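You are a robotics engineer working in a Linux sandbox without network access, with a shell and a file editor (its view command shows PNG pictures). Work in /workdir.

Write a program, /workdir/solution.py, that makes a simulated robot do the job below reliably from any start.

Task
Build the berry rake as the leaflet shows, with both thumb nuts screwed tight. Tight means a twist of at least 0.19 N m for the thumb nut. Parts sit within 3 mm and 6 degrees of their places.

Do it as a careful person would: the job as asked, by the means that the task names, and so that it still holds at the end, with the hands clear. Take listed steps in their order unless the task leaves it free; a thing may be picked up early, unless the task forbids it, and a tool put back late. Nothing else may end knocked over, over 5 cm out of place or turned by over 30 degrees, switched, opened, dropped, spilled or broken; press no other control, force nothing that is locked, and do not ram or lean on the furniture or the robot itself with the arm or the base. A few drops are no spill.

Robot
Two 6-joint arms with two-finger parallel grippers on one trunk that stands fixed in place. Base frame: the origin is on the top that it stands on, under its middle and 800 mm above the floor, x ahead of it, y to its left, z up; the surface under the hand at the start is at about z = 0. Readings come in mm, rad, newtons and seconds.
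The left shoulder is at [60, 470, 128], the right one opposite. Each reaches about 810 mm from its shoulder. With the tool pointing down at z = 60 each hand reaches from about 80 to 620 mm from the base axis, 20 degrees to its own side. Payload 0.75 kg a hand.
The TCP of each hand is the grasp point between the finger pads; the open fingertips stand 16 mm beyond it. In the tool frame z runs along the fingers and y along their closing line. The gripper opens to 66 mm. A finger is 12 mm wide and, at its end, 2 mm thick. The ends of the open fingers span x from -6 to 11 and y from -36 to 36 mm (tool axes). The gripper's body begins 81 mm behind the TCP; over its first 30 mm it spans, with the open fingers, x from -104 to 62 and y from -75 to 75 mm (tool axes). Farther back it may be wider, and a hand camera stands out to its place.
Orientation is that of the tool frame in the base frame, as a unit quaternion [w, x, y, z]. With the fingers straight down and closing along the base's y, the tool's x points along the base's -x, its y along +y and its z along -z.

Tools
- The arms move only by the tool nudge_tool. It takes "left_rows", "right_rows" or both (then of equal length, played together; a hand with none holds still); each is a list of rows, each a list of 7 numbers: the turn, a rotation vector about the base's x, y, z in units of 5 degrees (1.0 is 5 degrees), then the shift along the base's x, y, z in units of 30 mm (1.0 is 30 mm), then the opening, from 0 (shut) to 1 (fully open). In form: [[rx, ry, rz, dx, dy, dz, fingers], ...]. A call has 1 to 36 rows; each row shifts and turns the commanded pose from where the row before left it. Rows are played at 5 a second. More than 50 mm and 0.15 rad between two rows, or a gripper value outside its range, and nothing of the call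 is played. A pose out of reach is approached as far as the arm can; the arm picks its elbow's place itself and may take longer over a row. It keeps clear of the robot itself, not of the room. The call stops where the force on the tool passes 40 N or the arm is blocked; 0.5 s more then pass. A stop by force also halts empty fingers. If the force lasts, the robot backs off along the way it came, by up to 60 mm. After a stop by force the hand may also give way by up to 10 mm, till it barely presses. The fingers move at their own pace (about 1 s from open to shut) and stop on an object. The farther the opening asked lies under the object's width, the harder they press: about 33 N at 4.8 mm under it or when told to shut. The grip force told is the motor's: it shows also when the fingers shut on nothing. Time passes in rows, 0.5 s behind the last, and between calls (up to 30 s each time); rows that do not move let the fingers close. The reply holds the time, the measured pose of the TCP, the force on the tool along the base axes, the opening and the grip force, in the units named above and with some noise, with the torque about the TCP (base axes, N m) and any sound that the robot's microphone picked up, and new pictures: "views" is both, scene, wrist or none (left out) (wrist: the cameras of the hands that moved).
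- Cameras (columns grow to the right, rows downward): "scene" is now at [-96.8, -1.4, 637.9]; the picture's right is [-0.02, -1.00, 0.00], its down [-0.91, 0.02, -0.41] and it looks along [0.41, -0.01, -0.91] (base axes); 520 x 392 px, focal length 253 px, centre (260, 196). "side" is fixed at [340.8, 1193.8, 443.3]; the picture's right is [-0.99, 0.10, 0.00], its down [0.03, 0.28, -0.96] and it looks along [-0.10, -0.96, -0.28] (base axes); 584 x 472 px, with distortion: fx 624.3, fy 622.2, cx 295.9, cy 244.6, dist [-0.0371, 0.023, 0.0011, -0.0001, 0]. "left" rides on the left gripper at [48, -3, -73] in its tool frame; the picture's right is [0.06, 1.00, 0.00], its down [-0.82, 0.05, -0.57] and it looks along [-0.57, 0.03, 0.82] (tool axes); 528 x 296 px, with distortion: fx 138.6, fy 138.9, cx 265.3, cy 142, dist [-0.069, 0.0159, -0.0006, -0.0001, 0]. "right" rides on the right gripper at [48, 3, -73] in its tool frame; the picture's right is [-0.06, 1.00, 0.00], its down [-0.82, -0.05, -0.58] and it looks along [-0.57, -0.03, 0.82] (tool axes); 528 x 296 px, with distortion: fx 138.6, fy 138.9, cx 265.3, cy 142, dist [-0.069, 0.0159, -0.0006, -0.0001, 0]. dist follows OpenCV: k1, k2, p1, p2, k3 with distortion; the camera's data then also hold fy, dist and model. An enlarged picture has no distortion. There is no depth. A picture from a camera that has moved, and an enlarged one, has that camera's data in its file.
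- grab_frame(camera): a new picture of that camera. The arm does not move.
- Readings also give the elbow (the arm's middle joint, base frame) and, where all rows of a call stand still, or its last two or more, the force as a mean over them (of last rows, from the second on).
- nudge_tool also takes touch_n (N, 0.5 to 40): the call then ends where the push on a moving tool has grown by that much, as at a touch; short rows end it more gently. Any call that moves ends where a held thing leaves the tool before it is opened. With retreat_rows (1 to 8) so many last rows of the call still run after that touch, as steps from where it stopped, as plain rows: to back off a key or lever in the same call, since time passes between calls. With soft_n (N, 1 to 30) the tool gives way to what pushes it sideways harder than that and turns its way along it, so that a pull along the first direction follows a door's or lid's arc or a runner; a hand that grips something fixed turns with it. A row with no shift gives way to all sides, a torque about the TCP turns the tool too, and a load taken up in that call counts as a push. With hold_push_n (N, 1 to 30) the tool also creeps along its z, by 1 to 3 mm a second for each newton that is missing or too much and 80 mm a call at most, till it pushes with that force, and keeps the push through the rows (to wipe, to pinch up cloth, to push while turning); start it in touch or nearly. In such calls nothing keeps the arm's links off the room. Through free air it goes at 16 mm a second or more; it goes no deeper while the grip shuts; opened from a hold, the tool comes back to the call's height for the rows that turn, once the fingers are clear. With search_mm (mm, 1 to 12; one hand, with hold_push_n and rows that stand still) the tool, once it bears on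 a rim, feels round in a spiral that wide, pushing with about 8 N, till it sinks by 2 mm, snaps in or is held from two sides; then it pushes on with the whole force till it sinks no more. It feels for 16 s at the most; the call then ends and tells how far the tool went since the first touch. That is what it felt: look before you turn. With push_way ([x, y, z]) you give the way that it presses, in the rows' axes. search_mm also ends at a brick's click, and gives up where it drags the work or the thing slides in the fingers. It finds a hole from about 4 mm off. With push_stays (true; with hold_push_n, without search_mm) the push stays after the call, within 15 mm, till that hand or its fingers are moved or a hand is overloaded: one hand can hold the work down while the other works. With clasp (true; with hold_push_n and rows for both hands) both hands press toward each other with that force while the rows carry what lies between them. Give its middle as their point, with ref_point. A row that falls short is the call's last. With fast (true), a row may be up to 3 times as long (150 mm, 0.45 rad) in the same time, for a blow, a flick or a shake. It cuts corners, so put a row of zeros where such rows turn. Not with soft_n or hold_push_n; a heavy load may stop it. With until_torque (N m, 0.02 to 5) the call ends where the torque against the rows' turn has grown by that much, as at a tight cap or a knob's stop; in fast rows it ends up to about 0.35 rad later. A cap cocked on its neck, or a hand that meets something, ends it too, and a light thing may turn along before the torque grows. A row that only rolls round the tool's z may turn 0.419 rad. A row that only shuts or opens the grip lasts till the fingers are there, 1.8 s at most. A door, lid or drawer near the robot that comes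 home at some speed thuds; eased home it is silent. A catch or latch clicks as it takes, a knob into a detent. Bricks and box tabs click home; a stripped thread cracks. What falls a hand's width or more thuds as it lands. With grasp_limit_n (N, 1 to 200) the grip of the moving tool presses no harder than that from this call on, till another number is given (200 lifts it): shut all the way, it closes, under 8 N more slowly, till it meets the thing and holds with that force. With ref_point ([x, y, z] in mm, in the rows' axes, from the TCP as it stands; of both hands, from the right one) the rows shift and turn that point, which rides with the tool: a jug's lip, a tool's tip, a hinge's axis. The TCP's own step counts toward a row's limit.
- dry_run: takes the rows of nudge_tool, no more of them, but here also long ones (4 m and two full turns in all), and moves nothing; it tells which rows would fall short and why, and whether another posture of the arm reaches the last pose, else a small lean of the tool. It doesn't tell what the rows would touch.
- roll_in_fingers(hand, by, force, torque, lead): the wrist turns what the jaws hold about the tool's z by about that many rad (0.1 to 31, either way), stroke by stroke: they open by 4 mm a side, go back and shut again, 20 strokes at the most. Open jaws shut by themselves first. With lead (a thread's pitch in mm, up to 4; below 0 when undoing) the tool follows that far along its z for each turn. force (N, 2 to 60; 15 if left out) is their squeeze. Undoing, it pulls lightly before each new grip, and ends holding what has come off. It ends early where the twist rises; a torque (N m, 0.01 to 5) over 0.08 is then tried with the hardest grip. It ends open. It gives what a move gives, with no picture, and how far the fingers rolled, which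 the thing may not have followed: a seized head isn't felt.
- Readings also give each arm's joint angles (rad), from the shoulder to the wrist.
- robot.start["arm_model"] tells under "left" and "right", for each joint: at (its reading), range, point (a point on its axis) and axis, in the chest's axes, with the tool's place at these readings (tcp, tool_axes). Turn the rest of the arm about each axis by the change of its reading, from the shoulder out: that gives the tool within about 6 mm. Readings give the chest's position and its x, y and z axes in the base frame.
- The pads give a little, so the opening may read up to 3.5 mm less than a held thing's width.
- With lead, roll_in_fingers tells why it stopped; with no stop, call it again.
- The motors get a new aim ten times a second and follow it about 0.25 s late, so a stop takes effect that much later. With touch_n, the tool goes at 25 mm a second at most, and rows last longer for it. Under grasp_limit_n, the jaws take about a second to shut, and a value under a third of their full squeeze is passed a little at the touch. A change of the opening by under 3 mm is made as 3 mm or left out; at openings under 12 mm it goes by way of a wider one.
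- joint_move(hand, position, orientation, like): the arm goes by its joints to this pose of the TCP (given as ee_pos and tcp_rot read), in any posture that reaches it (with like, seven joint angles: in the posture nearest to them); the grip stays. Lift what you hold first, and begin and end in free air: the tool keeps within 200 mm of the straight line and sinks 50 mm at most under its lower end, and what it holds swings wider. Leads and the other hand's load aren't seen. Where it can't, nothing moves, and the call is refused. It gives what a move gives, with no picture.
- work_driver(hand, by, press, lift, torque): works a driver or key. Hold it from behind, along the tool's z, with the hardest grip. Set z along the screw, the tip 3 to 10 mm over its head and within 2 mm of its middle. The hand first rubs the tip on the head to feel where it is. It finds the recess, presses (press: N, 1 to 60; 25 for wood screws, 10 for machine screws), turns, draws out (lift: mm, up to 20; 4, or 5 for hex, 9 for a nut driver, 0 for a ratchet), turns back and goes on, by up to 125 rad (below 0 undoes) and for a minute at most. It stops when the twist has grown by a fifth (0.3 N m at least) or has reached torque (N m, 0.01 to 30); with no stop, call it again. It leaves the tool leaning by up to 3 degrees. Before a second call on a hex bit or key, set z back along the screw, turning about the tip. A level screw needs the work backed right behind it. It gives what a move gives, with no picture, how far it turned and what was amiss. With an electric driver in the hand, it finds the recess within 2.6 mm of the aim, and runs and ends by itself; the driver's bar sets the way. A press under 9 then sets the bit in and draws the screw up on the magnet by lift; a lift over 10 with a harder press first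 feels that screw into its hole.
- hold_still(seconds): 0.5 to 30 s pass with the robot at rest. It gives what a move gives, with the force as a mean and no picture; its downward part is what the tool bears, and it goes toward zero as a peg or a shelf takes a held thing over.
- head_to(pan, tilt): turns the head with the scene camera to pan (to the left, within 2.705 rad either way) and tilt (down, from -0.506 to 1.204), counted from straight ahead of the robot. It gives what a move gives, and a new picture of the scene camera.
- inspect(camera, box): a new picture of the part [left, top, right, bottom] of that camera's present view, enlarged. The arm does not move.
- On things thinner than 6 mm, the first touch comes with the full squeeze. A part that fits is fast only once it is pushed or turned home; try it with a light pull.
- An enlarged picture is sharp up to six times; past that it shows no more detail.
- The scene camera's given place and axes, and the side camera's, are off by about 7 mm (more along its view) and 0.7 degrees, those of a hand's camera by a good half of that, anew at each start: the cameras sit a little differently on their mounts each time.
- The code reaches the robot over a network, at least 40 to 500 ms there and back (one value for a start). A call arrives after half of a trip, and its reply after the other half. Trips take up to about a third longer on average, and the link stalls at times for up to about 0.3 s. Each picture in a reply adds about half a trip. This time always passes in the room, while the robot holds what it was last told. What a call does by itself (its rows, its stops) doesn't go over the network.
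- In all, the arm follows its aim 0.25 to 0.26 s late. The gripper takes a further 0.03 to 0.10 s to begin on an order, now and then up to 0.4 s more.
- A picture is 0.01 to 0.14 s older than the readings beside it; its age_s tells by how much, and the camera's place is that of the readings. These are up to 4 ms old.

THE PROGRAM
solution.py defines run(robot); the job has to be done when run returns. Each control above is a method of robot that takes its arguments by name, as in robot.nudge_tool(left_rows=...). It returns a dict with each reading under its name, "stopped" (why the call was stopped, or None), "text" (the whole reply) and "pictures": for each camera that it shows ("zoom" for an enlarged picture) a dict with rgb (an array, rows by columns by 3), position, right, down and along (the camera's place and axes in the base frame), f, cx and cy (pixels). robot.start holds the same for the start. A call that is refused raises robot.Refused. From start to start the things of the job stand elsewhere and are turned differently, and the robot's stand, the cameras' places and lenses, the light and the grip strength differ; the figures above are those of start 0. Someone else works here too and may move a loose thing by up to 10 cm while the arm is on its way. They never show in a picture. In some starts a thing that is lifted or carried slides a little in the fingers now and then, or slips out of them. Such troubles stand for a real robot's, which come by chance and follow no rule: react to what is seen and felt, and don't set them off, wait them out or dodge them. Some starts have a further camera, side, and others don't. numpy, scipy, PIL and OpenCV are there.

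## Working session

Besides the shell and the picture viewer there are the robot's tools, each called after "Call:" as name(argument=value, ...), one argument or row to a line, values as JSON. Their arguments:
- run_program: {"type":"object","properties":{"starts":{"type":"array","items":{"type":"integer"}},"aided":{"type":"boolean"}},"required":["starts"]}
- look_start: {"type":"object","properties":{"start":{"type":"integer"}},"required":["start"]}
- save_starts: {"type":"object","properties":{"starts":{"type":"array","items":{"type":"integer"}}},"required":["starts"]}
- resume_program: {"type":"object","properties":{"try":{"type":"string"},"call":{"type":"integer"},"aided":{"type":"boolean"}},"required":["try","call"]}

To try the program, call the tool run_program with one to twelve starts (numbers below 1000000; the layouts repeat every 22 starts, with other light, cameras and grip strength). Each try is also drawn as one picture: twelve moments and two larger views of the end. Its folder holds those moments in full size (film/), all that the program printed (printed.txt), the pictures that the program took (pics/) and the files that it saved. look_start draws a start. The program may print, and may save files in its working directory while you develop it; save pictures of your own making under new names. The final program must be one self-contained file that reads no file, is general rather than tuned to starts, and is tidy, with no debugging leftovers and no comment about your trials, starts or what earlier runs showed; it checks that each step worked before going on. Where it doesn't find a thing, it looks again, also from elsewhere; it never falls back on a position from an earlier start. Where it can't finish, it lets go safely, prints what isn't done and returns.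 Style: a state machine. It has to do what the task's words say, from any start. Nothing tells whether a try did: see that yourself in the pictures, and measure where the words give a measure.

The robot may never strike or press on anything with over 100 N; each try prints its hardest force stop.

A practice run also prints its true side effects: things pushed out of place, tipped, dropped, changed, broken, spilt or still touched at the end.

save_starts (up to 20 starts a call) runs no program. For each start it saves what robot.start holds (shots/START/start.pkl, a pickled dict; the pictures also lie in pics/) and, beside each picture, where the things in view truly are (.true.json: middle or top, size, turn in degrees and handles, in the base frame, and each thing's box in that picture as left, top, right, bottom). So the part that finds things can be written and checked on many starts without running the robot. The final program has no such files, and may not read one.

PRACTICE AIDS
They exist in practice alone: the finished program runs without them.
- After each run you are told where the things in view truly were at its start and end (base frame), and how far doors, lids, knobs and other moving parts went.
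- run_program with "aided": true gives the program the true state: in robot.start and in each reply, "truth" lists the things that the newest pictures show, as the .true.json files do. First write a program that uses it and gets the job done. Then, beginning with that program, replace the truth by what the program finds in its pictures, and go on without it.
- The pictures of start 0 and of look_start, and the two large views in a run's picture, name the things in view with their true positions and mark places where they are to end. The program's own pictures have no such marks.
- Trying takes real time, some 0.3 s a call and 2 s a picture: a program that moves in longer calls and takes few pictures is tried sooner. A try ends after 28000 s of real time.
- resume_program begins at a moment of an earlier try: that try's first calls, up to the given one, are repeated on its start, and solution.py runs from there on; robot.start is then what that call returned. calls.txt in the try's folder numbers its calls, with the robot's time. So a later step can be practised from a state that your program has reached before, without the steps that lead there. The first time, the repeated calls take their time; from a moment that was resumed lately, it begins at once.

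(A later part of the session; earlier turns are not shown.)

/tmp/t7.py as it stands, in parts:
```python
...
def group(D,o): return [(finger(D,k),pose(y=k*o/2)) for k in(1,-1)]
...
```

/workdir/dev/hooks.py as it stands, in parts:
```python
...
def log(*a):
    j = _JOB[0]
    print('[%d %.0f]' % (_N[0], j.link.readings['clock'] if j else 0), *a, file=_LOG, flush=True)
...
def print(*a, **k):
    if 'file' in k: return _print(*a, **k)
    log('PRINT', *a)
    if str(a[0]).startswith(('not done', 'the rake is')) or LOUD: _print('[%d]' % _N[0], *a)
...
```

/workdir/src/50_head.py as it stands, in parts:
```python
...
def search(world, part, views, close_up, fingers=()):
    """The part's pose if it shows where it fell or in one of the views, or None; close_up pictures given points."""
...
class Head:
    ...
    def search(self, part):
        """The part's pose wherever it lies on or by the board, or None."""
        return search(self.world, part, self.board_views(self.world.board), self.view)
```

Call:
run_program(
  starts=[97,98,99,100,101,102,103,104,105,106,107,108],
)

```text
start 97: the program ran to its end; ended at 1227 s after 938 calls; force stops 0; side effects: none; picture: runs/040_start97/film.png
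truly, at the start (base frame, mm): steel comb middle [263.0, -55.0, 20.0], turned -90.0 degrees; red side middle [383.0, 35.0, 41.0], turned -90.0 degrees; red side middle [328.0, 35.0, 41.0], turned -90.0 degrees; blue gate middle [223.0, -355.0, 30.0], turned -90.0 degrees; top board middle [363.0, -377.0, 28.0], turned -90.0 degrees; rake handle middle [346.0, -505.0, 42.0], turned 0.0 degrees; thumb nut middle [169.0, 51.0, 13.0], turned -109.0 degrees; thumb nut middle [233.0, 167.0, 8.0], turned -20.0 degrees; measuring jug middle [475.0, 490.0, 73.0], turned 0.0 degrees; berry rake leaflet middle [525.0, -305.0, 133.0], turned -90.0 degrees; ball of twine middle [322.0, 367.0, 35.0], turned -90.0 degrees; plant label middle [328.0, 485.0, 1.0], turned -90.0 degrees; rake body middle [331.0, -205.0, 62.0], turned -90.0 degrees; rake parts board middle [298.0, -205.0, 15.0], turned -90.0 degrees; measuring spoon middle [510.0, 356.0, 4.0], turned -25.0 degrees; potting scoop middle [213.0, 382.0, 21.0], turned -94.0 degrees
truly, at the end (base frame, mm): steel comb middle [244.0, -199.0, 30.0], turned -93.0 degrees; red side middle [294.0, -137.0, 51.0], turned -3.0 degrees; red side middle [285.0, -267.0, 51.0], turned -4.0 degrees; blue gate middle [301.0, -203.0, 60.0], turned -94.0 degrees; top board middle [322.0, -204.0, 84.0], turned -93.0 degrees; rake handle middle [336.0, -204.0, 118.0], turned -93.0 degrees; thumb nut middle [340.0, -155.0, 103.0], turned -132.0 degrees; thumb nut middle [333.0, -255.0, 102.0], turned 150.0 degrees; small spray bottle middle [270.0, -635.0, 112.0], turned 110.0 degrees; potting scoop middle [213.0, 382.0, 21.0], turned -94.0 degrees; ball of twine middle [322.0, 367.0, 35.0], turned -90.0 degrees; plant label middle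 [328.0, 485.0, 1.0], turned -90.0 degrees; measuring jug middle [475.0, 490.0, 73.0], turned 0.0 degrees; rake body middle [322.0, -204.0, 62.0], turned -94.0 degrees; rake parts board middle [298.0, -205.0, 15.0], turned -90.0 degrees; berry rake leaflet middle [525.0, -305.0, 133.0], turned -90.0 degrees
truly, parts that move: small spray bottle trigger turns from 0 (shut) to 20 (open) degrees: -0 at the start, -0 to -0 on the way, -0 at the end
the comb sits 1.3 mm and 0.3 degrees off its place
the near side sits 1.2 mm and 0.6 degrees off its place
the far side sits 0.4 mm and 0.3 degrees off its place
the gate sits 1.0 mm and 0.5 degrees off its place
the top sits 0.6 mm and 0.3 degrees off its place
the handle sits 0.3 mm and 0.1 degrees off its place
the first nut sits 0.5 mm and 0.2 degrees off its place
the right nut is tight, -0.1 mm over its place
set_down: no clear way
the second nut sits 0.8 mm and 0.2 degrees off its place
the left nut is tight, 0.2 mm over its place
the rake is built and both nuts are tight

start 98: the program ran to its end; ended at 1433 s after 997 calls; force stops 0; side effects: none; picture: runs/040_start98/film.png
truly, at the start (base frame, mm): steel comb middle [230.0, -9.0, 20.0], turned 96.0 degrees; red side middle [383.0, -15.0, 41.0], turned -90.0 degrees; red side middle [328.0, -15.0, 41.0], turned -90.0 degrees; blue gate middle [223.0, -405.0, 30.0], turned -90.0 degrees; top board middle [363.0, -427.0, 28.0], turned -90.0 degrees; rake handle middle [346.0, -555.0, 42.0], turned 0.0 degrees; thumb nut middle [254.0, 142.0, 8.0], turned -137.0 degrees; thumb nut middle [290.0, 79.0, 21.0], turned -175.0 degrees; measuring jug middle [475.0, 440.0, 73.0], turned 0.0 degrees; plant label middle [328.0, 435.0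, 1.0], turned -90.0 degrees; ball of twine middle [326.0, 342.0, 35.0], turned -94.0 degrees; dry leaf middle [426.0, 639.0, 2.0], turned -48.0 degrees; measuring spoon middle [510.0, 306.0, 4.0], turned -25.0 degrees; potting scoop middle [217.0, 327.0, 21.0], turned -83.0 degrees; rake body middle [330.0, -255.0, 62.0], turned -90.0 degrees; rake parts board middle [298.0, -255.0, 15.0], turned -90.0 degrees
truly, at the end (base frame, mm): steel comb middle [248.0, -243.0, 30.0], turned -94.0 degrees; red side middle [299.0, -181.0, 51.0], turned -4.0 degrees; red side middle [290.0, -311.0, 51.0], turned -4.0 degrees; blue gate middle [306.0, -247.0, 60.0], turned -94.0 degrees; top board middle [327.0, -249.0, 84.0], turned -94.0 degrees; rake handle middle [342.0, -249.0, 118.0], turned -94.0 degrees; thumb nut middle [345.0, -199.0, 103.0], turned -68.0 degrees; thumb nut middle [338.0, -299.0, 102.0], turned 88.0 degrees; small spray bottle middle [270.0, -685.0, 112.0], turned 110.0 degrees; ball of twine middle [326.0, 342.0, 35.0], turned -94.0 degrees; potting scoop middle [217.0, 327.0, 21.0], turned -83.0 degrees; plant label middle [328.0, 435.0, 1.0], turned -90.0 degrees; measuring jug middle [475.0, 440.0, 73.0], turned 0.0 degrees; rake body middle [327.0, -248.0, 62.0], turned -94.0 degrees; rake parts board middle [298.0, -255.0, 15.0], turned -90.0 degrees; grow bag rim middle [129.0, 836.0, 193.0]
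the comb sits 1.1 mm and 0.7 degrees off its place
the near side sits 1.9 mm and 0.5 degrees off its place
the far side sits 1.2 mm and 0.4 degrees off its place
the gate sits 1.0 mm and 0.4 degrees off its place
the top sits 0.5 mm and 0.3 degrees off its place
the handle sits 0.9 mm and 0.5 degrees off its place
the first nut sits 0.8 mm and 0.1 degrees off its place
the right nut is tight, 0.1 mm over its place
the second nut sits 1.1 mm and 0.0 degrees off its place
the left nut is tight, 1.1 mm over its place
the rake is built and both nuts are tight

start 99: the program ran to its end; ended at 1140 s after 912 calls; force stops 0; side effects: none; picture: runs/040_start99/film.png
truly, at the start (base frame, mm): steel comb middle [263.0, -105.0, 20.0], turned -90.0 degrees; red side middle [383.0, -15.0, 41.0], turned -90.0 degrees; red side middle [328.0, -15.0, 41.0], turned -90.0 degrees; blue gate middle [223.0, -405.0, 30.0], turned -90.0 degrees; top board middle [363.0, -427.0, 28.0], turned -90.0 degrees; rake handle middle [346.0, -555.0, 42.0], turned 0.0 degrees; thumb nut middle [231.0, -208.0, 21.0], turned 135.0 degrees; thumb nut middle [144.0, -70.0, 8.0], turned -12.0 degrees; measuring jug middle [475.0, 440.0, 73.0], turned 0.0 degrees; small spray bottle trigger middle [280.0, -714.0, 180.0], turned to -0.0 degrees (shut 0.0, open 20.0); plant label middle [328.0, 435.0, 1.0], turned -90.0 degrees; ball of twine middle [322.0, 341.0, 35.0], turned -95.0 degrees; small spray bottle middle [270.0, -685.0, 112.0], turned 110.0 degrees; berry rake leaflet middle [525.0, -355.0, 133.0], turned -90.0 degrees; potting scoop middle [228.0, 422.0, 21.0], turned -90.0 degrees; dry leaf middle [426.0, 639.0, 2.0], turned -48.0 degrees
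truly, at the end (base frame, mm): steel comb middle [252.0, -246.0, 30.0], turned -93.0 degrees; red side middle [302.0, -183.0, 51.0], turned -3.0 degrees; red side middle [295.0, -313.0, 51.0], turned -3.0 degrees; blue gate middle [310.0, -249.0, 60.0], turned -93.0 degrees; top board middle [331.0, -250.0, 84.0], turned -92.0 degrees; rake handle middle [346.0, -250.0, 118.0], turned -92.0 degrees; thumb nut middle [343.0, -301.0, 102.0], turned -118.0 degrees; thumb nut middle [348.0, -201.0, 103.0], turned 84.0 degrees; potting scoop middle [228.0, 422.0, 21.0], turned -90.0 degrees; small spray bottle middle [270.0, -685.0, 112.0], turned 110.0 degrees; ball of twine middle [322.0, 341.0, 35.0], turned -95.0 degrees; plant label middle [328.0, 435.0, 1.0], turned -90.0 degrees; measuring jug middle [475.0, 440.0, 73.0], turned 0.0 degrees; rake body middle [331.0, -250.0, 62.0], turned -93.0 degrees; rake parts board middle [298.0, -255.0, 15.0], turned -90.0 degrees; berry rake leaflet middle [525.0, -355.0, 133.0], turned -90.0 degrees
truly, parts that move: small spray bottle trigger turns from 0 (shut) to 20 (open) degrees: -0 at the start, -0 to -0 on the way, -0 at the end
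the comb sits 1.9 mm and 0.6 degrees off its place
the near side sits 0.9 mm and 0.6 degrees off its place
the far side sits 0.8 mm and 0.2 degrees off its place
the gate sits 0.7 mm and 0.2 degrees off its place
the top sits 0.7 mm and 0.1 degrees off its place
the handle sits 1.2 mm and 0.3 degrees off its place
the second nut sits 0.6 mm and 0.1 degrees off its place
the right nut is tight, -0.0 mm over its place
the first nut sits 0.9 mm and 0.2 degrees off its place
the left nut is tight, 0.1 mm over its place
the rake is built and both nuts are tight

start 100: the program ran to its end; ended at 1344 s after 903 calls; force stops 0; side effects: none; picture: runs/040_start100/film.png
truly, at the start (base frame, mm): steel comb middle [139.0, -89.0, 14.0], turned -7.0 degrees; red side middle [383.0, -15.0, 41.0], turned -90.0 degrees; red side middle [328.0, -15.0, 41.0], turned -90.0 degrees; blue gate middle [223.0, -405.0, 30.0], turned -90.0 degrees; top board middle [363.0, -427.0, 28.0], turned -90.0 degrees; rake handle middle [346.0, -555.0, 42.0], turned 0.0 degrees; thumb nut middle [316.0, 110.0, 8.0], turned 120.0 degrees; thumb nut middle [282.0, 5.0, 21.0], turned 144.0 degrees; pouch top middle [519.0, 143.0, 127.0]; rake body middle [330.0, -255.0, 62.0], turned -90.0 degrees; mycorrhizae pouch middle [459.0, 178.0, 54.0], turned -121.0 degrees; rake parts board middle [298.0, -255.0, 15.0], turned -90.0 degrees; berry rake leaflet middle [525.0, -355.0, 133.0], turned -90.0 degrees; ball of twine middle [320.0, 302.0, 35.0], turned -90.0 degrees; potting scoop middle [204.0, 309.0, 21.0], turned -78.0 degrees; worm castings sack middle [643.0, 29.0, 106.0], turned -125.0 degrees
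truly, at the end (base frame, mm): steel comb middle [251.0, -243.0, 30.0], turned -93.0 degrees; red side middle [301.0, -180.0, 51.0], turned -3.0 degrees; red side middle [294.0, -311.0, 51.0], turned -3.0 degrees; blue gate middle [309.0, -244.0, 60.0], turned -93.0 degrees; top board middle [330.0, -247.0, 84.0], turned -93.0 degrees; rake handle middle [344.0, -248.0, 118.0], turned -93.0 degrees; thumb nut middle [347.0, -198.0, 103.0], turned -5.0 degrees; thumb nut middle [342.0, -298.0, 102.0], turned -51.0 degrees; small spray bottle middle [270.0, -685.0, 112.0], turned 110.0 degrees; potting scoop middle [204.0, 309.0, 21.0], turned -78.0 degrees; ball of twine middle [320.0, 302.0, 35.0], turned -90.0 degrees; plant label middle [328.0, 435.0, 1.0], turned -90.0 degrees; measuring jug middle [475.0, 440.0, 73.0], turned 0.0 degrees; rake parts board middle [298.0, -255.0, 15.0], turned -90.0 degrees; rake body middle [330.0, -247.0, 62.0], turned -93.0 degrees; berry rake leaflet middle [525.0, -355.0, 133.0], turned -90.0 degrees
truly, parts that move: small spray bottle trigger turns from 0 (shut) to 20 (open) degrees: -0 at the start, -0 to -0 on the way, -0 at the end
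the comb sits 0.9 mm and 0.3 degrees off its place
the near side sits 1.0 mm and 0.4 degrees off its place
the far side sits 0.7 mm and 0.6 degrees off its place
the gate sits 1.5 mm and 0.4 degrees off its place
the top sits 0.8 mm and 0.3 degrees off its place
the handle sits 0.5 mm and 0.3 degrees off its place
the first nut sits 1.0 mm and 0.2 degrees off its place
the right nut is tight, 0.4 mm over its place
the second nut sits 1.2 mm and 0.2 degrees off its place
the left nut is tight, 0.7 mm over its place
the rake is built and both nuts are tight

start 101: the program ran to its end; ended at 1159 s after 924 calls; force stops 0; side effects: none; picture: runs/040_start101/film.png
truly, at the start (base frame, mm): steel comb middle [237.0, -47.0, 20.0], turned -78.0 degrees; red side middle [383.0, 35.0, 41.0], turned -90.0 degrees; red side middle [328.0, 35.0, 41.0], turned -90.0 degrees; blue gate middle [223.0, -355.0, 30.0], turned -90.0 degrees; top board middle [363.0, -377.0, 28.0], turned -90.0 degrees; rake handle middle [346.0, -505.0, 42.0], turned 0.0 degrees; thumb nut middle [126.0, 56.0, 8.0], turned 107.0 degrees; thumb nut middle [274.0, 166.0, 8.0], turned -85.0 degrees; measuring jug middle [475.0, 490.0, 73.0], turned 0.0 degrees; ball of twine middle [335.0, 392.0, 35.0], turned -93.0 degrees; plant label middle [328.0, 485.0, 1.0], turned -90.0 degrees; potting scoop middle [231.0, 465.0, 21.0], turned -89.0 degrees; measuring spoon middle [510.0, 356.0, 4.0], turned -25.0 degrees; mycorrhizae pouch middle [459.0, 228.0, 54.0], turned -121.0 degrees; dry leaf middle [426.0, 689.0, 2.0], turned -48.0 degrees; pouch top middle [519.0, 193.0, 127.0]
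truly, at the end (base frame, mm): steel comb middle [238.0, -199.0, 30.0], turned -96.0 degrees; red side middle [290.0, -139.0, 51.0], turned -6.0 degrees; red side middle [277.0, -269.0, 51.0], turned -6.0 degrees; blue gate middle [294.0, -204.0, 60.0], turned -96.0 degrees; top board middle [316.0, -207.0, 84.0], turned -95.0 degrees; rake handle middle [330.0, -208.0, 118.0], turned -96.0 degrees; thumb nut middle [326.0, -258.0, 102.0], turned 13.0 degrees; thumb nut middle [335.0, -159.0, 103.0], turned -162.0 degrees; small spray bottle middle [270.0, -635.0, 112.0], turned 110.0 degrees; potting scoop middle [231.0, 465.0, 21.0], turned -89.0 degrees; ball of twine middle [335.0, 392.0, 35.0], turned -93.0 degrees; plant label middle [328.0, 485.0, 1.0], turned -90.0 degrees; measuring jug middle [475.0, 490.0, 73.0], turned 0.0 degrees; rake body middle [316.0, -207.0, 62.0], turned -96.0 degrees; rake parts board middle [298.0, -205.0, 15.0], turned -90.0 degrees; berry rake leaflet middle [525.0, -305.0, 133.0], turned -90.0 degrees
truly, parts that move: small spray bottle trigger turns from 0 (shut) to 20 (open) degrees: -0 at the start, -0 to -0 on the way, -0 at the end
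the comb sits 0.6 mm and 0.4 degrees off its place
the near side sits 1.3 mm and 0.6 degrees off its place
the far side sits 0.3 mm and 0.3 degrees off its place
the gate sits 0.8 mm and 0.3 degrees off its place
the top sits 0.5 mm and 0.4 degrees off its place
the handle sits 0.6 mm and 0.1 degrees off its place
the first nut sits 0.9 mm and 0.1 degrees off its place
the right nut is tight, 0.2 mm over its place
the second nut sits 1.0 mm and 0.1 degrees off its place
the left nut is tight, 0.7 mm over its place
the rake is built and both nuts are tight

start 102: the program ran to its end; ended at 1663 s after 1244 calls; force stops 0; side effects: none; picture: runs/040_start102/film.png
truly, at the start (base frame, mm): steel comb middle [263.0, 95.0, 20.0], turned -90.0 degrees; red side middle [383.0, 185.0, 41.0], turned -90.0 degrees; red side middle [328.0, 185.0, 41.0], turned -90.0 degrees; blue gate middle [223.0, -205.0, 30.0], turned -90.0 degrees; top board middle [363.0, -227.0, 28.0], turned -90.0 degrees; rake handle middle [346.0, -355.0, 42.0], turned 0.0 degrees; thumb nut middle [289.0, 331.0, 8.0], turned 83.0 degrees; thumb nut middle [283.0, 208.0, 21.0], turned -34.0 degrees; rake body middle [330.0, -55.0, 62.0], turned -90.0 degrees; rake parts board middle [298.0, -55.0, 15.0], turned -90.0 degrees; berry rake leaflet middle [525.0, -155.0, 133.0], turned -90.0 degrees; pouch top middle [519.0, 343.0, 127.0]; mycorrhizae pouch middle [459.0, 378.0, 54.0], turned -121.0 degrees; ball of twine middle [315.0, 535.0, 35.0], turned -82.0 degrees; worm castings sack middle [643.0, 229.0, 106.0], turned -125.0 degrees; sack top middle [704.0, 205.0, 332.0]
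truly, at the end (base frame, mm): steel comb middle [247.0, -41.0, 30.0], turned -95.0 degrees; red side middle [298.0, 20.0, 51.0], turned -5.0 degrees; red side middle [287.0, -110.0, 51.0], turned -5.0 degrees; blue gate middle [304.0, -46.0, 60.0], turned -95.0 degrees; top board middle [325.0, -48.0, 84.0], turned -94.0 degrees; rake handle middle [340.0, -48.0, 118.0], turned -95.0 degrees; thumb nut middle [344.0, 1.0, 103.0], turned 157.0 degrees; thumb nut middle [335.0, -99.0, 102.0], turned -150.0 degrees; small spray bottle middle [270.0, -485.0, 112.0], turned 110.0 degrees; ball of twine middle [315.0, 535.0, 35.0], turned -82.0 degrees; potting scoop middle [210.0, 648.0, 21.0], turned -95.0 degrees; mycorrhizae pouch middle [459.0, 378.0, 54.0], turned -121.0 degrees; plant label middle [328.0, 635.0, 1.0], turned -90.0 degrees; pouch top middle [519.0, 343.0, 127.0]; measuring jug middle [475.0, 640.0, 73.0], turned 0.0 degrees; measuring spoon middle [510.0, 506.0, 4.0], turned -25.0 degrees
truly, parts that move: small spray bottle trigger turns from 0 (shut) to 20 (open) degrees: -0 at the start, -0 to -0 on the way, -0 at the end
the comb sits 1.7 mm and 1.2 degrees off its place
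the near side sits 0.7 mm and 0.5 degrees off its place
the near side sits 0.8 mm and 0.4 degrees off its place
the far side sits 0.9 mm and 0.2 degrees off its place
the gate sits 0.8 mm and 0.3 degrees off its place
the top sits 1.1 mm and 0.7 degrees off its place
the handle sits 1.1 mm and 0.5 degrees off its place
fit: the right arm was stopped: stopped in row 5 (right hand): the held thing left the tool; the commanded pose is now the measured one
pick: the left arm was stopped: stopped in row 7 (left hand): the held thing left the tool; the commanded pose is now the measured one
the first nut sits 0.6 mm and 0.1 degrees off its place
the right nut is tight, -0.2 mm over its place
the second nut sits 0.8 mm and 0.4 degrees off its place
the left nut is tight, -0.0 mm over its place
the rake is built and both nuts are tight

start 103: the program ran to its end; ended at 1380 s after 1073 calls; force stops 0; side effects: none; picture: runs/040_start103/film.png
truly, at the start (base frame, mm): steel comb middle [180.0, 136.0, 20.0], turned -97.0 degrees; red side middle [383.0, 185.0, 41.0], turned -90.0 degrees; red side middle [328.0, 185.0, 41.0], turned -90.0 degrees; blue gate middle [223.0, -205.0, 30.0], turned -90.0 degrees; top board middle [363.0, -227.0, 28.0], turned -90.0 degrees; rake handle middle [346.0, -355.0, 42.0], turned 0.0 degrees; thumb nut middle [263.0, 188.0, 21.0], turned 102.0 degrees; thumb nut middle [296.0, 335.0, 8.0], turned 147.0 degrees; rake body middle [330.0, -55.0, 62.0], turned -90.0 degrees; rake parts board middle [298.0, -55.0, 15.0], turned -90.0 degrees; berry rake leaflet middle [525.0, -155.0, 133.0], turned -90.0 degrees; pouch top middle [519.0, 343.0, 127.0]; mycorrhizae pouch middle [459.0, 378.0, 54.0], turned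 -121.0 degrees; worm castings sack middle [643.0, 229.0, 106.0], turned -125.0 degrees; ball of twine middle [314.0, 517.0, 35.0], turned -81.0 degrees; sack top middle [704.0, 205.0, 332.0]
truly, at the end (base frame, mm): steel comb middle [245.0, 38.0, 30.0], turned -137.0 degrees; red side middle [325.0, 49.0, 51.0], turned -47.0 degrees; red side middle [229.0, -40.0, 51.0], turned -47.0 degrees; blue gate middle [284.0, -4.0, 60.0], turned -137.0 degrees; top board middle [298.0, -19.0, 84.0], turned -137.0 degrees; rake handle middle [309.0, -30.0, 118.0], turned -137.0 degrees; thumb nut middle [272.0, -64.0, 102.0], turned -60.0 degrees; thumb nut middle [345.0, 4.0, 103.0], turned 128.0 degrees; small spray bottle trigger middle [280.0, -514.0, 180.0], turned to -0.0 degrees (shut 0.0, open 20.0); small spray bottle middle [270.0, -485.0, 112.0], turned 110.0 degrees; ball of twine middle [314.0, 517.0, 35.0], turned -81.0 degrees; potting scoop middle [209.0, 620.0, 21.0], turned -88.0 degrees; mycorrhizae pouch middle [459.0, 378.0, 54.0], turned -121.0 degrees; plant label middle [324.0, 628.0, 1.0], turned -93.0 degrees; pouch top middle [519.0, 343.0, 127.0]; measuring jug middle [475.0, 640.0, 73.0], turned 0.0 degrees
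truly, parts that move: small spray bottle trigger turns from 0 (shut) to 20 (open) degrees: -0 at the start, -0 to -0 on the way, -0 at the end
the comb sits 1.1 mm and 1.1 degrees off its place
the near side sits 0.6 mm and 0.6 degrees off its place
the near side sits 0.7 mm and 0.2 degrees off its place
the far side sits 0.7 mm and 0.4 degrees off its place
the gate sits 1.1 mm and 0.4 degrees off its place
the top sits 0.9 mm and 0.2 degrees off its place
the handle sits 0.9 mm and 0.3 degrees off its place
the first nut sits 0.9 mm and 0.2 degrees off its place
the right nut is tight, 0.0 mm over its place
the second nut sits 0.7 mm and 0.3 degrees off its place
screw: the rake does not show where it stood
the left nut is tight, -0.0 mm over its place
the rake is built and both nuts are tight

start 104: the program ran to its end; ended at 1103 s after 923 calls; force stops 0; side effects: none; picture: runs/040_start104/film.png
truly, at the start (base frame, mm): steel comb middle [263.0, -105.0, 20.0], turned -90.0 degrees; red side middle [383.0, -15.0, 41.0], turned -90.0 degrees; red side middle [328.0, -15.0, 41.0], turned -90.0 degrees; blue gate middle [223.0, -405.0, 30.0], turned -90.0 degrees; top board middle [363.0, -427.0, 28.0], turned -90.0 degrees; rake handle middle [346.0, -555.0, 42.0], turned 0.0 degrees; thumb nut middle [175.0, -82.0, 10.0], turned -19.0 degrees; thumb nut middle [271.0, -16.0, 21.0], turned 47.0 degrees; measuring jug middle [475.0, 440.0, 73.0], turned 0.0 degrees; plant label middle [328.0, 435.0, 1.0], turned -90.0 degrees; ball of twine middle [316.0, 347.0, 35.0], turned -96.0 degrees; dry leaf middle [426.0, 639.0, 2.0], turned -48.0 degrees; potting scoop middle [220.0, 346.0, 21.0], turned -91.0 degrees; small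 spray bottle trigger middle [280.0, -714.0, 180.0], turned to -0.0 degrees (shut 0.0, open 20.0); measuring spoon middle [510.0, 306.0, 4.0], turned -25.0 degrees; small spray bottle middle [270.0, -685.0, 112.0], turned 110.0 degrees
truly, at the end (base frame, mm): steel comb middle [251.0, -241.0, 30.0], turned -96.0 degrees; red side middle [304.0, -180.0, 51.0], turned -6.0 degrees; red side middle [290.0, -310.0, 51.0], turned -6.0 degrees; blue gate middle [307.0, -247.0, 60.0], turned -96.0 degrees; top board middle [329.0, -249.0, 84.0], turned -96.0 degrees; rake handle middle [344.0, -250.0, 118.0], turned -96.0 degrees; thumb nut middle [349.0, -201.0, 103.0], turned -131.0 degrees; thumb nut middle [338.0, -300.0, 102.0], turned -89.0 degrees; small spray bottle middle [270.0, -685.0, 112.0], turned 110.0 degrees; potting scoop middle [220.0, 346.0, 21.0], turned -91.0 degrees; ball of twine middle [316.0, 347.0, 35.0], turned -96.0 degrees; plant label middle [328.0, 435.0, 1.0], turned -90.0 degrees; measuring jug middle [475.0, 440.0, 73.0], turned 0.0 degrees; rake body middle [329.0, -249.0, 62.0], turned -96.0 degrees; rake parts board middle [298.0, -255.0, 15.0], turned -90.0 degrees; grow bag rim middle [129.0, 836.0, 193.0]
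truly, parts that move: small spray bottle trigger turns from 0 (shut) to 20 (open) degrees: -0 at the start, -0 to -0 on the way, -0 at the end
the comb sits 1.7 mm and 0.6 degrees off its place
the near side sits 0.9 mm and 0.4 degrees off its place
the far side sits 1.1 mm and 0.8 degrees off its place
the gate sits 0.4 mm and 0.4 degrees off its place
the top sits 0.7 mm and 0.3 degrees off its place
the handle sits 1.1 mm and 0.5 degrees off its place
the second nut sits 0.8 mm and 0.4 degrees off its place
the right nut is tight, 0.1 mm over its place
the first nut sits 0.9 mm and 0.3 degrees off its place
the left nut is tight, 0.5 mm over its place
the rake is built and both nuts are tight

start 105: the program ran to its end; ended at 1249 s after 951 calls; force stops 0; side effects: none; picture: runs/040_start105/film.png
truly, at the start (base frame, mm): steel comb middle [143.0, 119.0, 18.0], turned 155.0 degrees; red side middle [383.0, 85.0, 41.0], turned -90.0 degrees; red side middle [328.0, 85.0, 41.0], turned -90.0 degrees; blue gate middle [223.0, -305.0, 30.0], turned -90.0 degrees; top board middle [363.0, -327.0, 28.0], turned -90.0 degrees; rake handle middle [346.0, -455.0, 42.0], turned 0.0 degrees; thumb nut middle [252.0, -21.0, 21.0], turned 108.0 degrees; thumb nut middle [246.0, 241.0, 8.0], turned -180.0 degrees; rake body middle [330.0, -155.0, 62.0], turned -90.0 degrees; berry rake leaflet middle [525.0, -255.0, 133.0], turned -90.0 degrees; rake parts board middle [298.0, -155.0, 15.0], turned -90.0 degrees; pouch top middle [519.0, 243.0, 127.0]; mycorrhizae pouch middle [459.0, 278.0, 54.0], turned -121.0 degrees; small spray bottle trigger middle [280.0, -614.0, 180.0], turned to -0.0 degrees (shut 0.0, open 20.0); small spray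 bottle middle [270.0, -585.0, 112.0], turned 110.0 degrees; worm castings sack middle [643.0, 129.0, 106.0], turned -125.0 degrees
truly, at the end (base frame, mm): steel comb middle [247.0, -148.0, 30.0], turned -93.0 degrees; red side middle [297.0, -85.0, 51.0], turned -3.0 degrees; red side middle [290.0, -216.0, 51.0], turned -3.0 degrees; blue gate middle [305.0, -151.0, 60.0], turned -93.0 degrees; top board middle [326.0, -152.0, 84.0], turned -93.0 degrees; rake handle middle [340.0, -152.0, 118.0], turned -93.0 degrees; thumb nut middle [337.0, -203.0, 102.0], turned -138.0 degrees; thumb nut middle [343.0, -103.0, 103.0], turned -131.0 degrees; small spray bottle trigger middle [280.0, -614.0, 180.0], turned to -0.0 degrees (shut 0.0, open 20.0); small spray bottle middle [270.0, -585.0, 112.0], turned 110.0 degrees; potting scoop middle [225.0, 405.0, 21.0], turned -91.0 degrees; ball of twine middle [324.0, 426.0, 35.0], turned -90.0 degrees; plant label middle [328.0, 535.0, 1.0], turned -90.0 degrees; measuring jug middle [475.0, 540.0, 73.0], turned 0.0 degrees; mycorrhizae pouch middle [459.0, 278.0, 54.0], turned -121.0 degrees; pouch top middle [519.0, 243.0, 127.0]
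truly, parts that move: small spray bottle trigger turns from 0 (shut) to 20 (open) degrees: -0 at the start, -0 to -0 on the way, -0 at the end
the comb sits 1.1 mm and 0.4 degrees off its place
the near side sits 0.3 mm and 0.6 degrees off its place
the far side sits 1.3 mm and 0.4 degrees off its place
the gate sits 1.1 mm and 0.5 degrees off its place
the top sits 0.3 mm and 0.4 degrees off its place
the handle sits 0.3 mm and 0.2 degrees off its place
the first nut sits 0.6 mm and 0.1 degrees off its place
the right nut is tight, -0.3 mm over its place
the second nut sits 0.8 mm and 0.1 degrees off its place
the left nut is tight, 0.3 mm over its place
the rake is built and both nuts are tight

start 106: the program ran to its end; ended at 1476 s after 1110 calls; force stops 0; side effects: none; picture: runs/040_start106/film.png
truly, at the start (base frame, mm): steel comb middle [263.0, -5.0, 20.0], turned -90.0 degrees; red side middle [383.0, 85.0, 41.0], turned -90.0 degrees; red side middle [328.0, 85.0, 41.0], turned -90.0 degrees; blue gate middle [223.0, -305.0, 30.0], turned -90.0 degrees; top board middle [363.0, -327.0, 28.0], turned -90.0 degrees; rake handle middle [346.0, -455.0, 42.0], turned 0.0 degrees; thumb nut middle [282.0, 169.0, 21.0], turned 75.0 degrees; thumb nut middle [243.0, 117.0, 21.0], turned -107.0 degrees; berry rake leaflet middle [525.0, -255.0, 133.0], turned -90.0 degrees; rake body middle [331.0, -155.0, 62.0], turned -90.0 degrees; pouch top middle [519.0, 243.0, 127.0]; rake parts board middle [298.0, -155.0, 15.0], turned -90.0 degrees; mycorrhizae pouch middle [459.0, 278.0, 54.0], turned -121.0 degrees; worm castings sack middle [643.0, 129.0, 106.0], turned -125.0 degrees; small spray bottle middle [270.0, -585.0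, 112.0], turned 110.0 degrees; sack top middle [704.0, 105.0, 332.0]
truly, at the end (base frame, mm): steel comb middle [256.0, -141.0, 30.0], turned -94.0 degrees; red side middle [307.0, -79.0, 51.0], turned -4.0 degrees; red side middle [298.0, -209.0, 51.0], turned -4.0 degrees; blue gate middle [314.0, -145.0, 60.0], turned -94.0 degrees; top board middle [335.0, -146.0, 84.0], turned -93.0 degrees; rake handle middle [349.0, -147.0, 118.0], turned -94.0 degrees; thumb nut middle [346.0, -197.0, 102.0], turned 53.0 degrees; thumb nut middle [353.0, -98.0, 103.0], turned 143.0 degrees; small spray bottle trigger middle [280.0, -614.0, 180.0], turned to -0.0 degrees (shut 0.0, open 20.0); small spray bottle middle [270.0, -585.0, 112.0], turned 110.0 degrees; potting scoop middle [216.0, 515.0, 21.0], turned -87.0 degrees; ball of twine middle [327.0, 435.0, 35.0], turned -88.0 degrees; plant label middle [328.0, 535.0, 1.0], turned -90.0 degrees; measuring jug middle [475.0, 540.0, 73.0], turned 0.0 degrees; mycorrhizae pouch middle [459.0, 278.0, 54.0], turned -121.0 degrees; pouch top middle [519.0, 243.0, 127.0]
truly, parts that move: small spray bottle trigger turns from 0 (shut) to 20 (open) degrees: -0 at the start, -0 to -0 on the way, -0 at the end
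the comb sits 1.1 mm and 0.1 degrees off its place
pick: the right arm was stopped: stopped in row 7 (right hand): the held thing left the tool; the commanded pose is now the measured one
the near side sits 0.3 mm and 0.4 degrees off its place
the far side sits 0.3 mm and 0.4 degrees off its place
the gate sits 0.7 mm and 0.3 degrees off its place
the top sits 0.4 mm and 0.6 degrees off its place
fit: the right arm was stopped: stopped in row 6 (right hand): the held thing left the tool; the commanded pose is now the measured one
the handle sits 0.3 mm and 0.2 degrees off its place
the first nut sits 0.8 mm and 0.2 degrees off its place
the right nut is tight, 0.2 mm over its place
the second nut sits 0.9 mm and 0.2 degrees off its place
the left nut is tight, 0.4 mm over its place
the rake is built and both nuts are tight

start 107: the program ran to its end; ended at 1158 s after 904 calls; force stops 0; side effects: none; picture: runs/040_start107/film.png
truly, at the start (base frame, mm): steel comb middle [263.0, -105.0, 20.0], turned -90.0 degrees; red side middle [383.0, -15.0, 41.0], turned -90.0 degrees; red side middle [328.0, -15.0, 41.0], turned -90.0 degrees; blue gate middle [223.0, -405.0, 30.0], turned -90.0 degrees; top board middle [363.0, -427.0, 28.0], turned -90.0 degrees; rake handle middle [346.0, -555.0, 42.0], turned 0.0 degrees; thumb nut middle [302.0, 136.0, 8.0], turned 45.0 degrees; thumb nut middle [293.0, 0.0, 21.0], turned -62.0 degrees; measuring jug middle [475.0, 440.0, 73.0], turned 0.0 degrees; rake body middle [330.0, -255.0, 62.0], turned -90.0 degrees; berry rake leaflet middle [525.0, -355.0, 133.0], turned -90.0 degrees; rake parts board middle [298.0, -255.0, 15.0], turned -90.0 degrees; plant label middle [328.0, 435.0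, 1.0], turned -90.0 degrees; ball of twine middle [321.0, 335.0, 35.0], turned -89.0 degrees; potting scoop middle [220.0, 407.0, 21.0], turned -95.0 degrees; dry leaf middle [426.0, 639.0, 2.0], turned -48.0 degrees
truly, at the end (base frame, mm): steel comb middle [243.0, -242.0, 30.0], turned -98.0 degrees; red side middle [299.0, -184.0, 51.0], turned -8.0 degrees; red side middle [280.0, -313.0, 51.0], turned -8.0 degrees; blue gate middle [300.0, -249.0, 60.0], turned -99.0 degrees; top board middle [321.0, -254.0, 84.0], turned -98.0 degrees; rake handle middle [336.0, -255.0, 118.0], turned -98.0 degrees; thumb nut middle [343.0, -206.0, 103.0], turned 164.0 degrees; thumb nut middle [328.0, -305.0, 102.0], turned 1.0 degrees; small spray bottle trigger middle [280.0, -714.0, 180.0], turned to -0.0 degrees (shut 0.0, open 20.0); potting scoop middle [220.0, 407.0, 21.0], turned -95.0 degrees; small spray bottle middle [270.0, -685.0, 112.0], turned 110.0 degrees; ball of twine middle [321.0, 335.0, 35.0], turned -89.0 degrees; plant label middle [328.0, 435.0, 1.0], turned -90.0 degrees; measuring jug middle [475.0, 440.0, 73.0], turned 0.0 degrees; rake body middle [321.0, -254.0, 62.0], turned -98.0 degrees; rake parts board middle [298.0, -255.0, 15.0], turned -90.0 degrees
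truly, parts that move: small spray bottle trigger turns from 0 (shut) to 20 (open) degrees: -0 at the start, -0 to -0 on the way, -0 at the end
the comb sits 1.4 mm and 1.1 degrees off its place
the near side sits 0.1 mm and 0.3 degrees off its place
the far side sits 0.6 mm and 0.6 degrees off its place
the gate sits 1.2 mm and 0.4 degrees off its place
the top sits 0.6 mm and 0.3 degrees off its place
the handle sits 0.9 mm and 0.2 degrees off its place
the first nut sits 0.7 mm and 0.4 degrees off its place
the right nut is tight, -0.5 mm over its place
the second nut sits 1.1 mm and 0.1 degrees off its place
the left nut is tight, 0.4 mm over its place
the rake is built and both nuts are tight

start 108: the program ran to its end; ended at 1181 s after 955 calls; force stops 0; side effects: none; picture: runs/040_start108/film.png
truly, at the start (base frame, mm): steel comb middle [263.0, -5.0, 20.0], turned -90.0 degrees; red side middle [383.0, 85.0, 41.0], turned -90.0 degrees; red side middle [328.0, 85.0, 41.0], turned -90.0 degrees; blue gate middle [223.0, -305.0, 30.0], turned -90.0 degrees; top board middle [363.0, -327.0, 28.0], turned -90.0 degrees; rake handle middle [346.0, -455.0, 42.0], turned 0.0 degrees; thumb nut middle [138.0, 60.0, 8.0], turned 107.0 degrees; thumb nut middle [220.0, 127.0, 21.0], turned 93.0 degrees; rake body middle [330.0, -155.0, 62.0], turned -90.0 degrees; berry rake leaflet middle [525.0, -255.0, 133.0], turned -90.0 degrees; rake parts board middle [298.0, -155.0, 15.0], turned -90.0 degrees; pouch top middle [519.0, 243.0, 127.0]; mycorrhizae pouch middle [459.0, 278.0, 54.0], turned -121.0 degrees; worm castings sack middle [643.0, 129.0, 106.0], turned -125.0 degrees; sack top middle [704.0, 105.0, 332.0]; small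 spray bottle middle [270.0, -585.0, 112.0], turned 110.0 degrees
truly, at the end (base frame, mm): steel comb middle [249.0, -135.0, 30.0], turned -97.0 degrees; red side middle [303.0, -76.0, 51.0], turned -7.0 degrees; red side middle [287.0, -206.0, 51.0], turned -7.0 degrees; blue gate middle [307.0, -142.0, 60.0], turned -97.0 degrees; top board middle [327.0, -145.0, 84.0], turned -97.0 degrees; rake handle middle [342.0, -146.0, 118.0], turned -97.0 degrees; thumb nut middle [336.0, -196.0, 102.0], turned -177.0 degrees; thumb nut middle [348.0, -97.0, 103.0], turned -86.0 degrees; small spray bottle trigger middle [280.0, -614.0, 180.0], turned to -0.0 degrees (shut 0.0, open 20.0); small spray bottle middle [270.0, -585.0, 112.0], turned 110.0 degrees; ball of twine middle [322.0, 441.0, 35.0], turned -86.0 degrees; potting scoop middle [224.0, 548.0, 21.0], turned -86.0 degrees; plant label middle [328.0, 535.0, 1.0], turned -90.0 degrees; measuring jug middle [475.0, 540.0, 73.0], turned 0.0 degrees; mycorrhizae pouch middle [459.0, 278.0, 54.0], turned -121.0 degrees; pouch top middle [519.0, 243.0, 127.0]
truly, parts that move: small spray bottle trigger turns from 0 (shut) to 20 (open) degrees: -0 at the start, -0 to -0 on the way, -0 at the end
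the comb sits 1.2 mm and 0.1 degrees off its place
the near side sits 0.3 mm and 0.4 degrees off its place
the far side sits 0.4 mm and 0.5 degrees off its place
the gate sits 1.2 mm and 0.4 degrees off its place
the top sits 0.8 mm and 0.3 degrees off its place
the handle sits 0.9 mm and 0.3 degrees off its place
the first nut sits 1.1 mm and 0.1 degrees off its place
the right nut is tight, 0.5 mm over its place
pick: the second nut is not where it was
the second nut sits 1.3 mm and 0.1 degrees off its place
the left nut is tight, 1.0 mm over its place
the rake is built and both nuts are tight
```

```bash
cd /workdir && cp -r src old/src_040; grep -n "head_to\|inspect" runs/040_start103/calls.txt | tail -40 | awk '{printf "%s@%s ",$1,$2}'; echo; sed -n 930,1010p runs/040_start103/calls.txt | awk '{printf "%s:%.1f%s ",$1,$2-p,($4=="inspect"?"i":""); p=$2}'; ls runs/040_start103/pics | tail -32 | tr '\n' ' '
```

```text
729:729@933.5 737:737@942.4 741:741@950.1 742:742@950.2 743:743@950.9 746:746@954.4 747:747@954.6 748:748@955.3 764:764@971.4 767:767@975.1 768:768@975.3 771:771@978.7 772:772@978.8 808:808@1026.2 809:809@1026.3 840:840@1068.7 841:841@1068.8 877:877@1115.7 878:878@1115.8 918:918@1166.2 919:919@1166.3 951:951@1218.2 952:952@1218.4 989:989@1268.9 990:990@1269.1 994:994@1277.5 995:995@1277.9 996:996@1278.7 998:998@1283.4 999:999@1283.5 1012:1012@1297.5 1013:1013@1297.6 1022:1022@1312.1 1023:1023@1312.2 1039:1039@1333.8 1040:1040@1333.9 1049:1049@1344.3 1050:1050@1344.5 1055:1055@1355.4 1056:1056@1355.5 
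930:1188.3 931:1.2 932:1.6 933:1.0 934:0.9 935:1.2 936:3.6 937:1.2 938:1.4 939:1.0 940:1.0 941:1.2 942:3.3 943:1.2 944:1.3 945:1.0 946:1.0 947:1.0 948:1.2 949:3.4 950:1.1 951:0.1i 952:0.2i 953:2.4 954:1.2 955:3.3 956:1.2 957:1.4 958:1.0 959:1.0 960:1.0 961:1.0 962:1.0 963:1.1 964:2.6 965:1.2 966:1.2 967:1.0 968:1.0 969:1.0 970:1.0 971:1.0 972:1.0 973:0.9 974:1.2 975:3.9 976:1.2 977:1.2 978:1.0 979:1.0 980:0.9 981:1.2 982:4.6 983:1.2 984:1.2 985:1.2 986:1.0 987:1.0 988:1.1 989:0.1i 990:0.2i 991:3.0 992:4.3 993:1.0 994:0.1i 995:0.4i 996:0.8i 997:4.6 998:0.1i 999:0.1i 1000:2.3 1001:1.2 1002:1.0 1003:1.0 1004:1.0 1005:1.0 1006:1.0 1007:1.0 1008:1.2 1009:1.0 1010:1.0 804_zoom.json 804_zoom.png 805_zoom.json 805_zoom.png 806_zoom.json 806_zoom.png 822_zoom.json 822_zoom.png 825_zoom.json 825_zoom.png 826_zoom.json 826_zoom.png 830_zoom.json 830_zoom.png 831_zoom.json 831_zoom.png 867_zoom.json 867_zoom.png 868_zoom.json 868_zoom.png 900_zoom.json 900_zoom.png 901_zoom.json 901_zoom.png 938_zoom.json 938_zoom.png 939_zoom.json 939_zoom.png 980_zoom.json 980_zoom.png 981_zoom.json 981_zoom.png 
```

View /workdir/runs/040_start103/film.png

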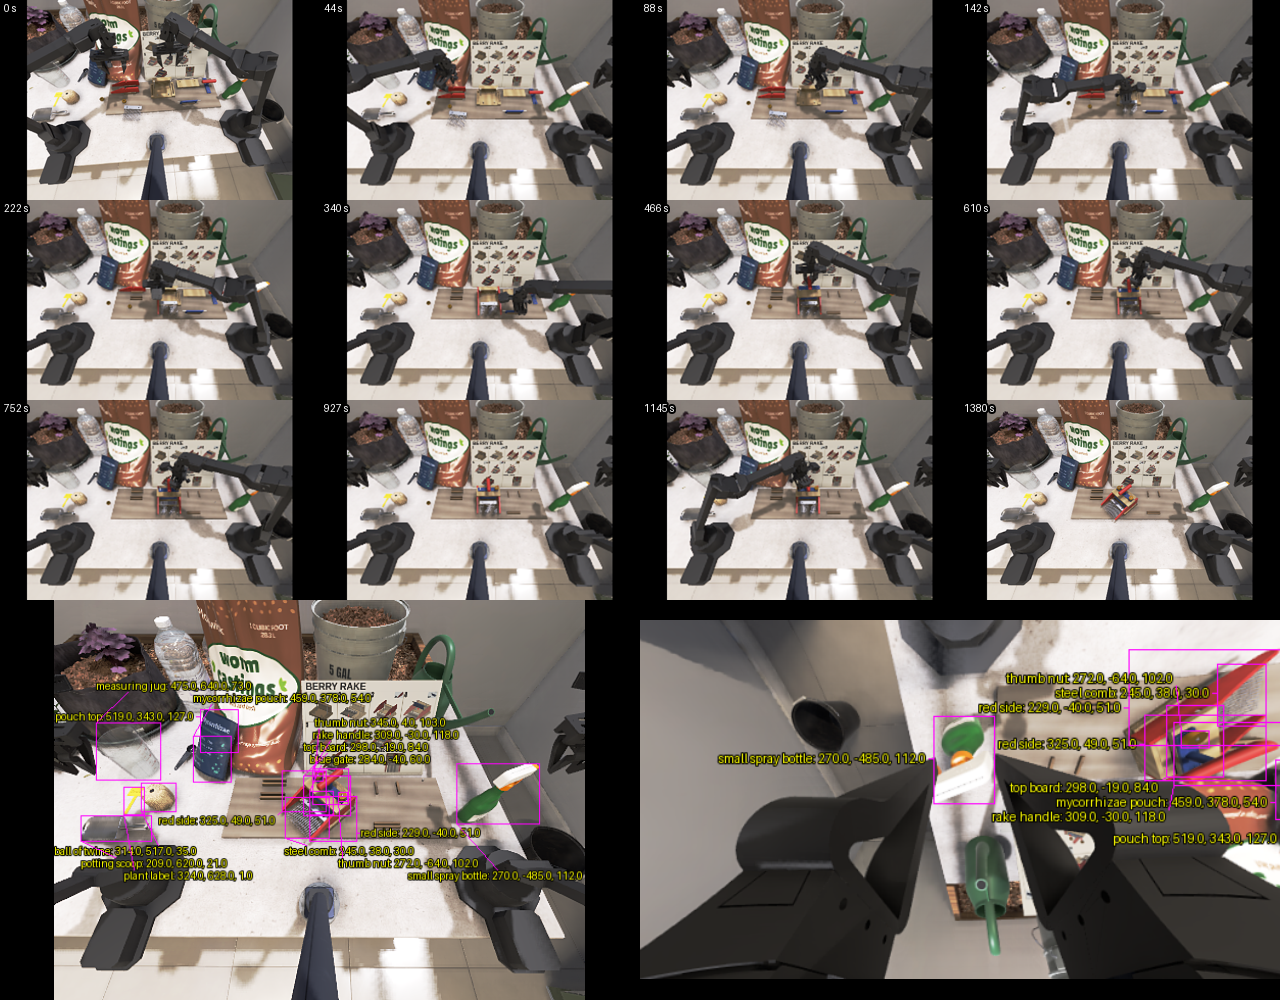

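```bash
cd /workdir && cat > tools/rd.py <<'E'
import glob,re,sys
for d in sorted(glob.glob('/workdir/runs/%s*/log.txt'%sys.argv[1])):
    out='';h=None;n=0;y0=y=None
    for l in open(d):
        if '== SCREW' in l: out+=' || ';n=0;y0=y
        m=re.search(r'  body \[.*\] yaw (\S+)',l)
        if m:y=float(m.group(1))
        m=re.search(r'nut in tool .* h (\S+)',l)
        if m:
            if n: out+='%sx%d%s(%.0f) '%(h,n,'*' if st else '',y-y0)
            h=m.group(1);n=0;y0=y
        if 'roll 60 went' in l and 'until' in l: n+=1;st='True' in l
    print(d.split('start')[1].split('/')[0],out)
E
python3 tools/rd.py 039; python3 tools/rd.py 031; grep -n "roll\|nut in tool\|relax\|sink" dev/hooks.py | cut -c1-220
```

```text
85  || 0.3x1*(1)  || 0.9x1*(-0) 
86  || 0.6x1*(-0)  || 1.0x1*(-0) 
87  || 0.9x1*(1)  || 0.9x1*(-16) 
88  || 0.9x1*(1)  || 0.7x1*(0) 
89  || 0.5x1*(-0)  || 0.8x1*(-0) 
90  || 0.4x1*(-4)  || 0.6x1*(-0) 
91  || 0.3x1*(0)  || 0.7x1*(0) 
92  || 0.4x1*(-0)  || 0.4x1*(-0) 
93  || 0.3x1*(-0)  || 0.6x1*(0) 
94  || 0.4x1*(-3)  ||  || 0.2x1*(-13) 
95  || 0.4x1*(1)  || 0.7x1*(-0) 
96  || 0.6x1*(0)  || 1.2x1*(-5) 
73  || 0.8x1*(-1)  || 0.7x1*(-0) 
74  || 0.5x1*(-0)  || 1.0x1*(-0) 
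75  || 0.5x1*(0)  || 0.7x1*(-0) 
76  || 0.6x1*(-0)  || 0.7x1*(-0) 
77  || 0.9x1*(-1)  || 0.7x1*(-1) 
78  || 0.5x1*(0)  || 0.6x1*(-1) 
79  || 0.3x1*(1)  || 0.7x1*(0) 
80  || 0.4x1*(0)  || 0.6x1*(-0) 
81  || 0.3x1*(0)  || 0.4x1*(-1) 
82  || 0.5x1*(-0)  || 0.5x1*(-0) 
83  || 0.6x1*(-5)  || 0.7x1*(-0) 
84  || 0.4x1*(-2)  || 1.2x1*(-0) 
72:    if sys._getframe(1).f_code.co_name in ('sink', 'slot_in', 'let_down'):
82:_roll = Arm.roll
83:def roll(self, angle, *a, **k):
84:    q = self.q[5]; r = _roll(self, angle, *a, **k)
85:    if k.get('until_torque', 0) > 0.15 or r: log('  roll %.0f went %.0f' % (angle, np.degrees(self.q[5] - q)), k, 'M', self.link.readings[self.name + '_moment'][2], 'F', self.force, 'open', self.opening, 'z %.1f' % se
87:Arm.roll = roll
106:    T = self.arm.tool; h = _ci(self, nut); log('  nut in tool', apply(inv(T), nut.middle()).round(1), 'h %.1f' % h[0], 'yaw %.0f' % (yaw_of(inv(self.world.body) @ nut.T) % 30), _nuts(), [a % 30 for a in _nuts() or []
108:_rl = Arm.relax
109:def relax(self, bias):
111:    log('  relax', who, 'push', (self.chain(self.q)[1][3:] @ (b - bias)).round(1), 'moved', (self.tool - T)[:3, 3].round(1), 'F', self.force.round(0))
112:Arm.relax = relax
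```

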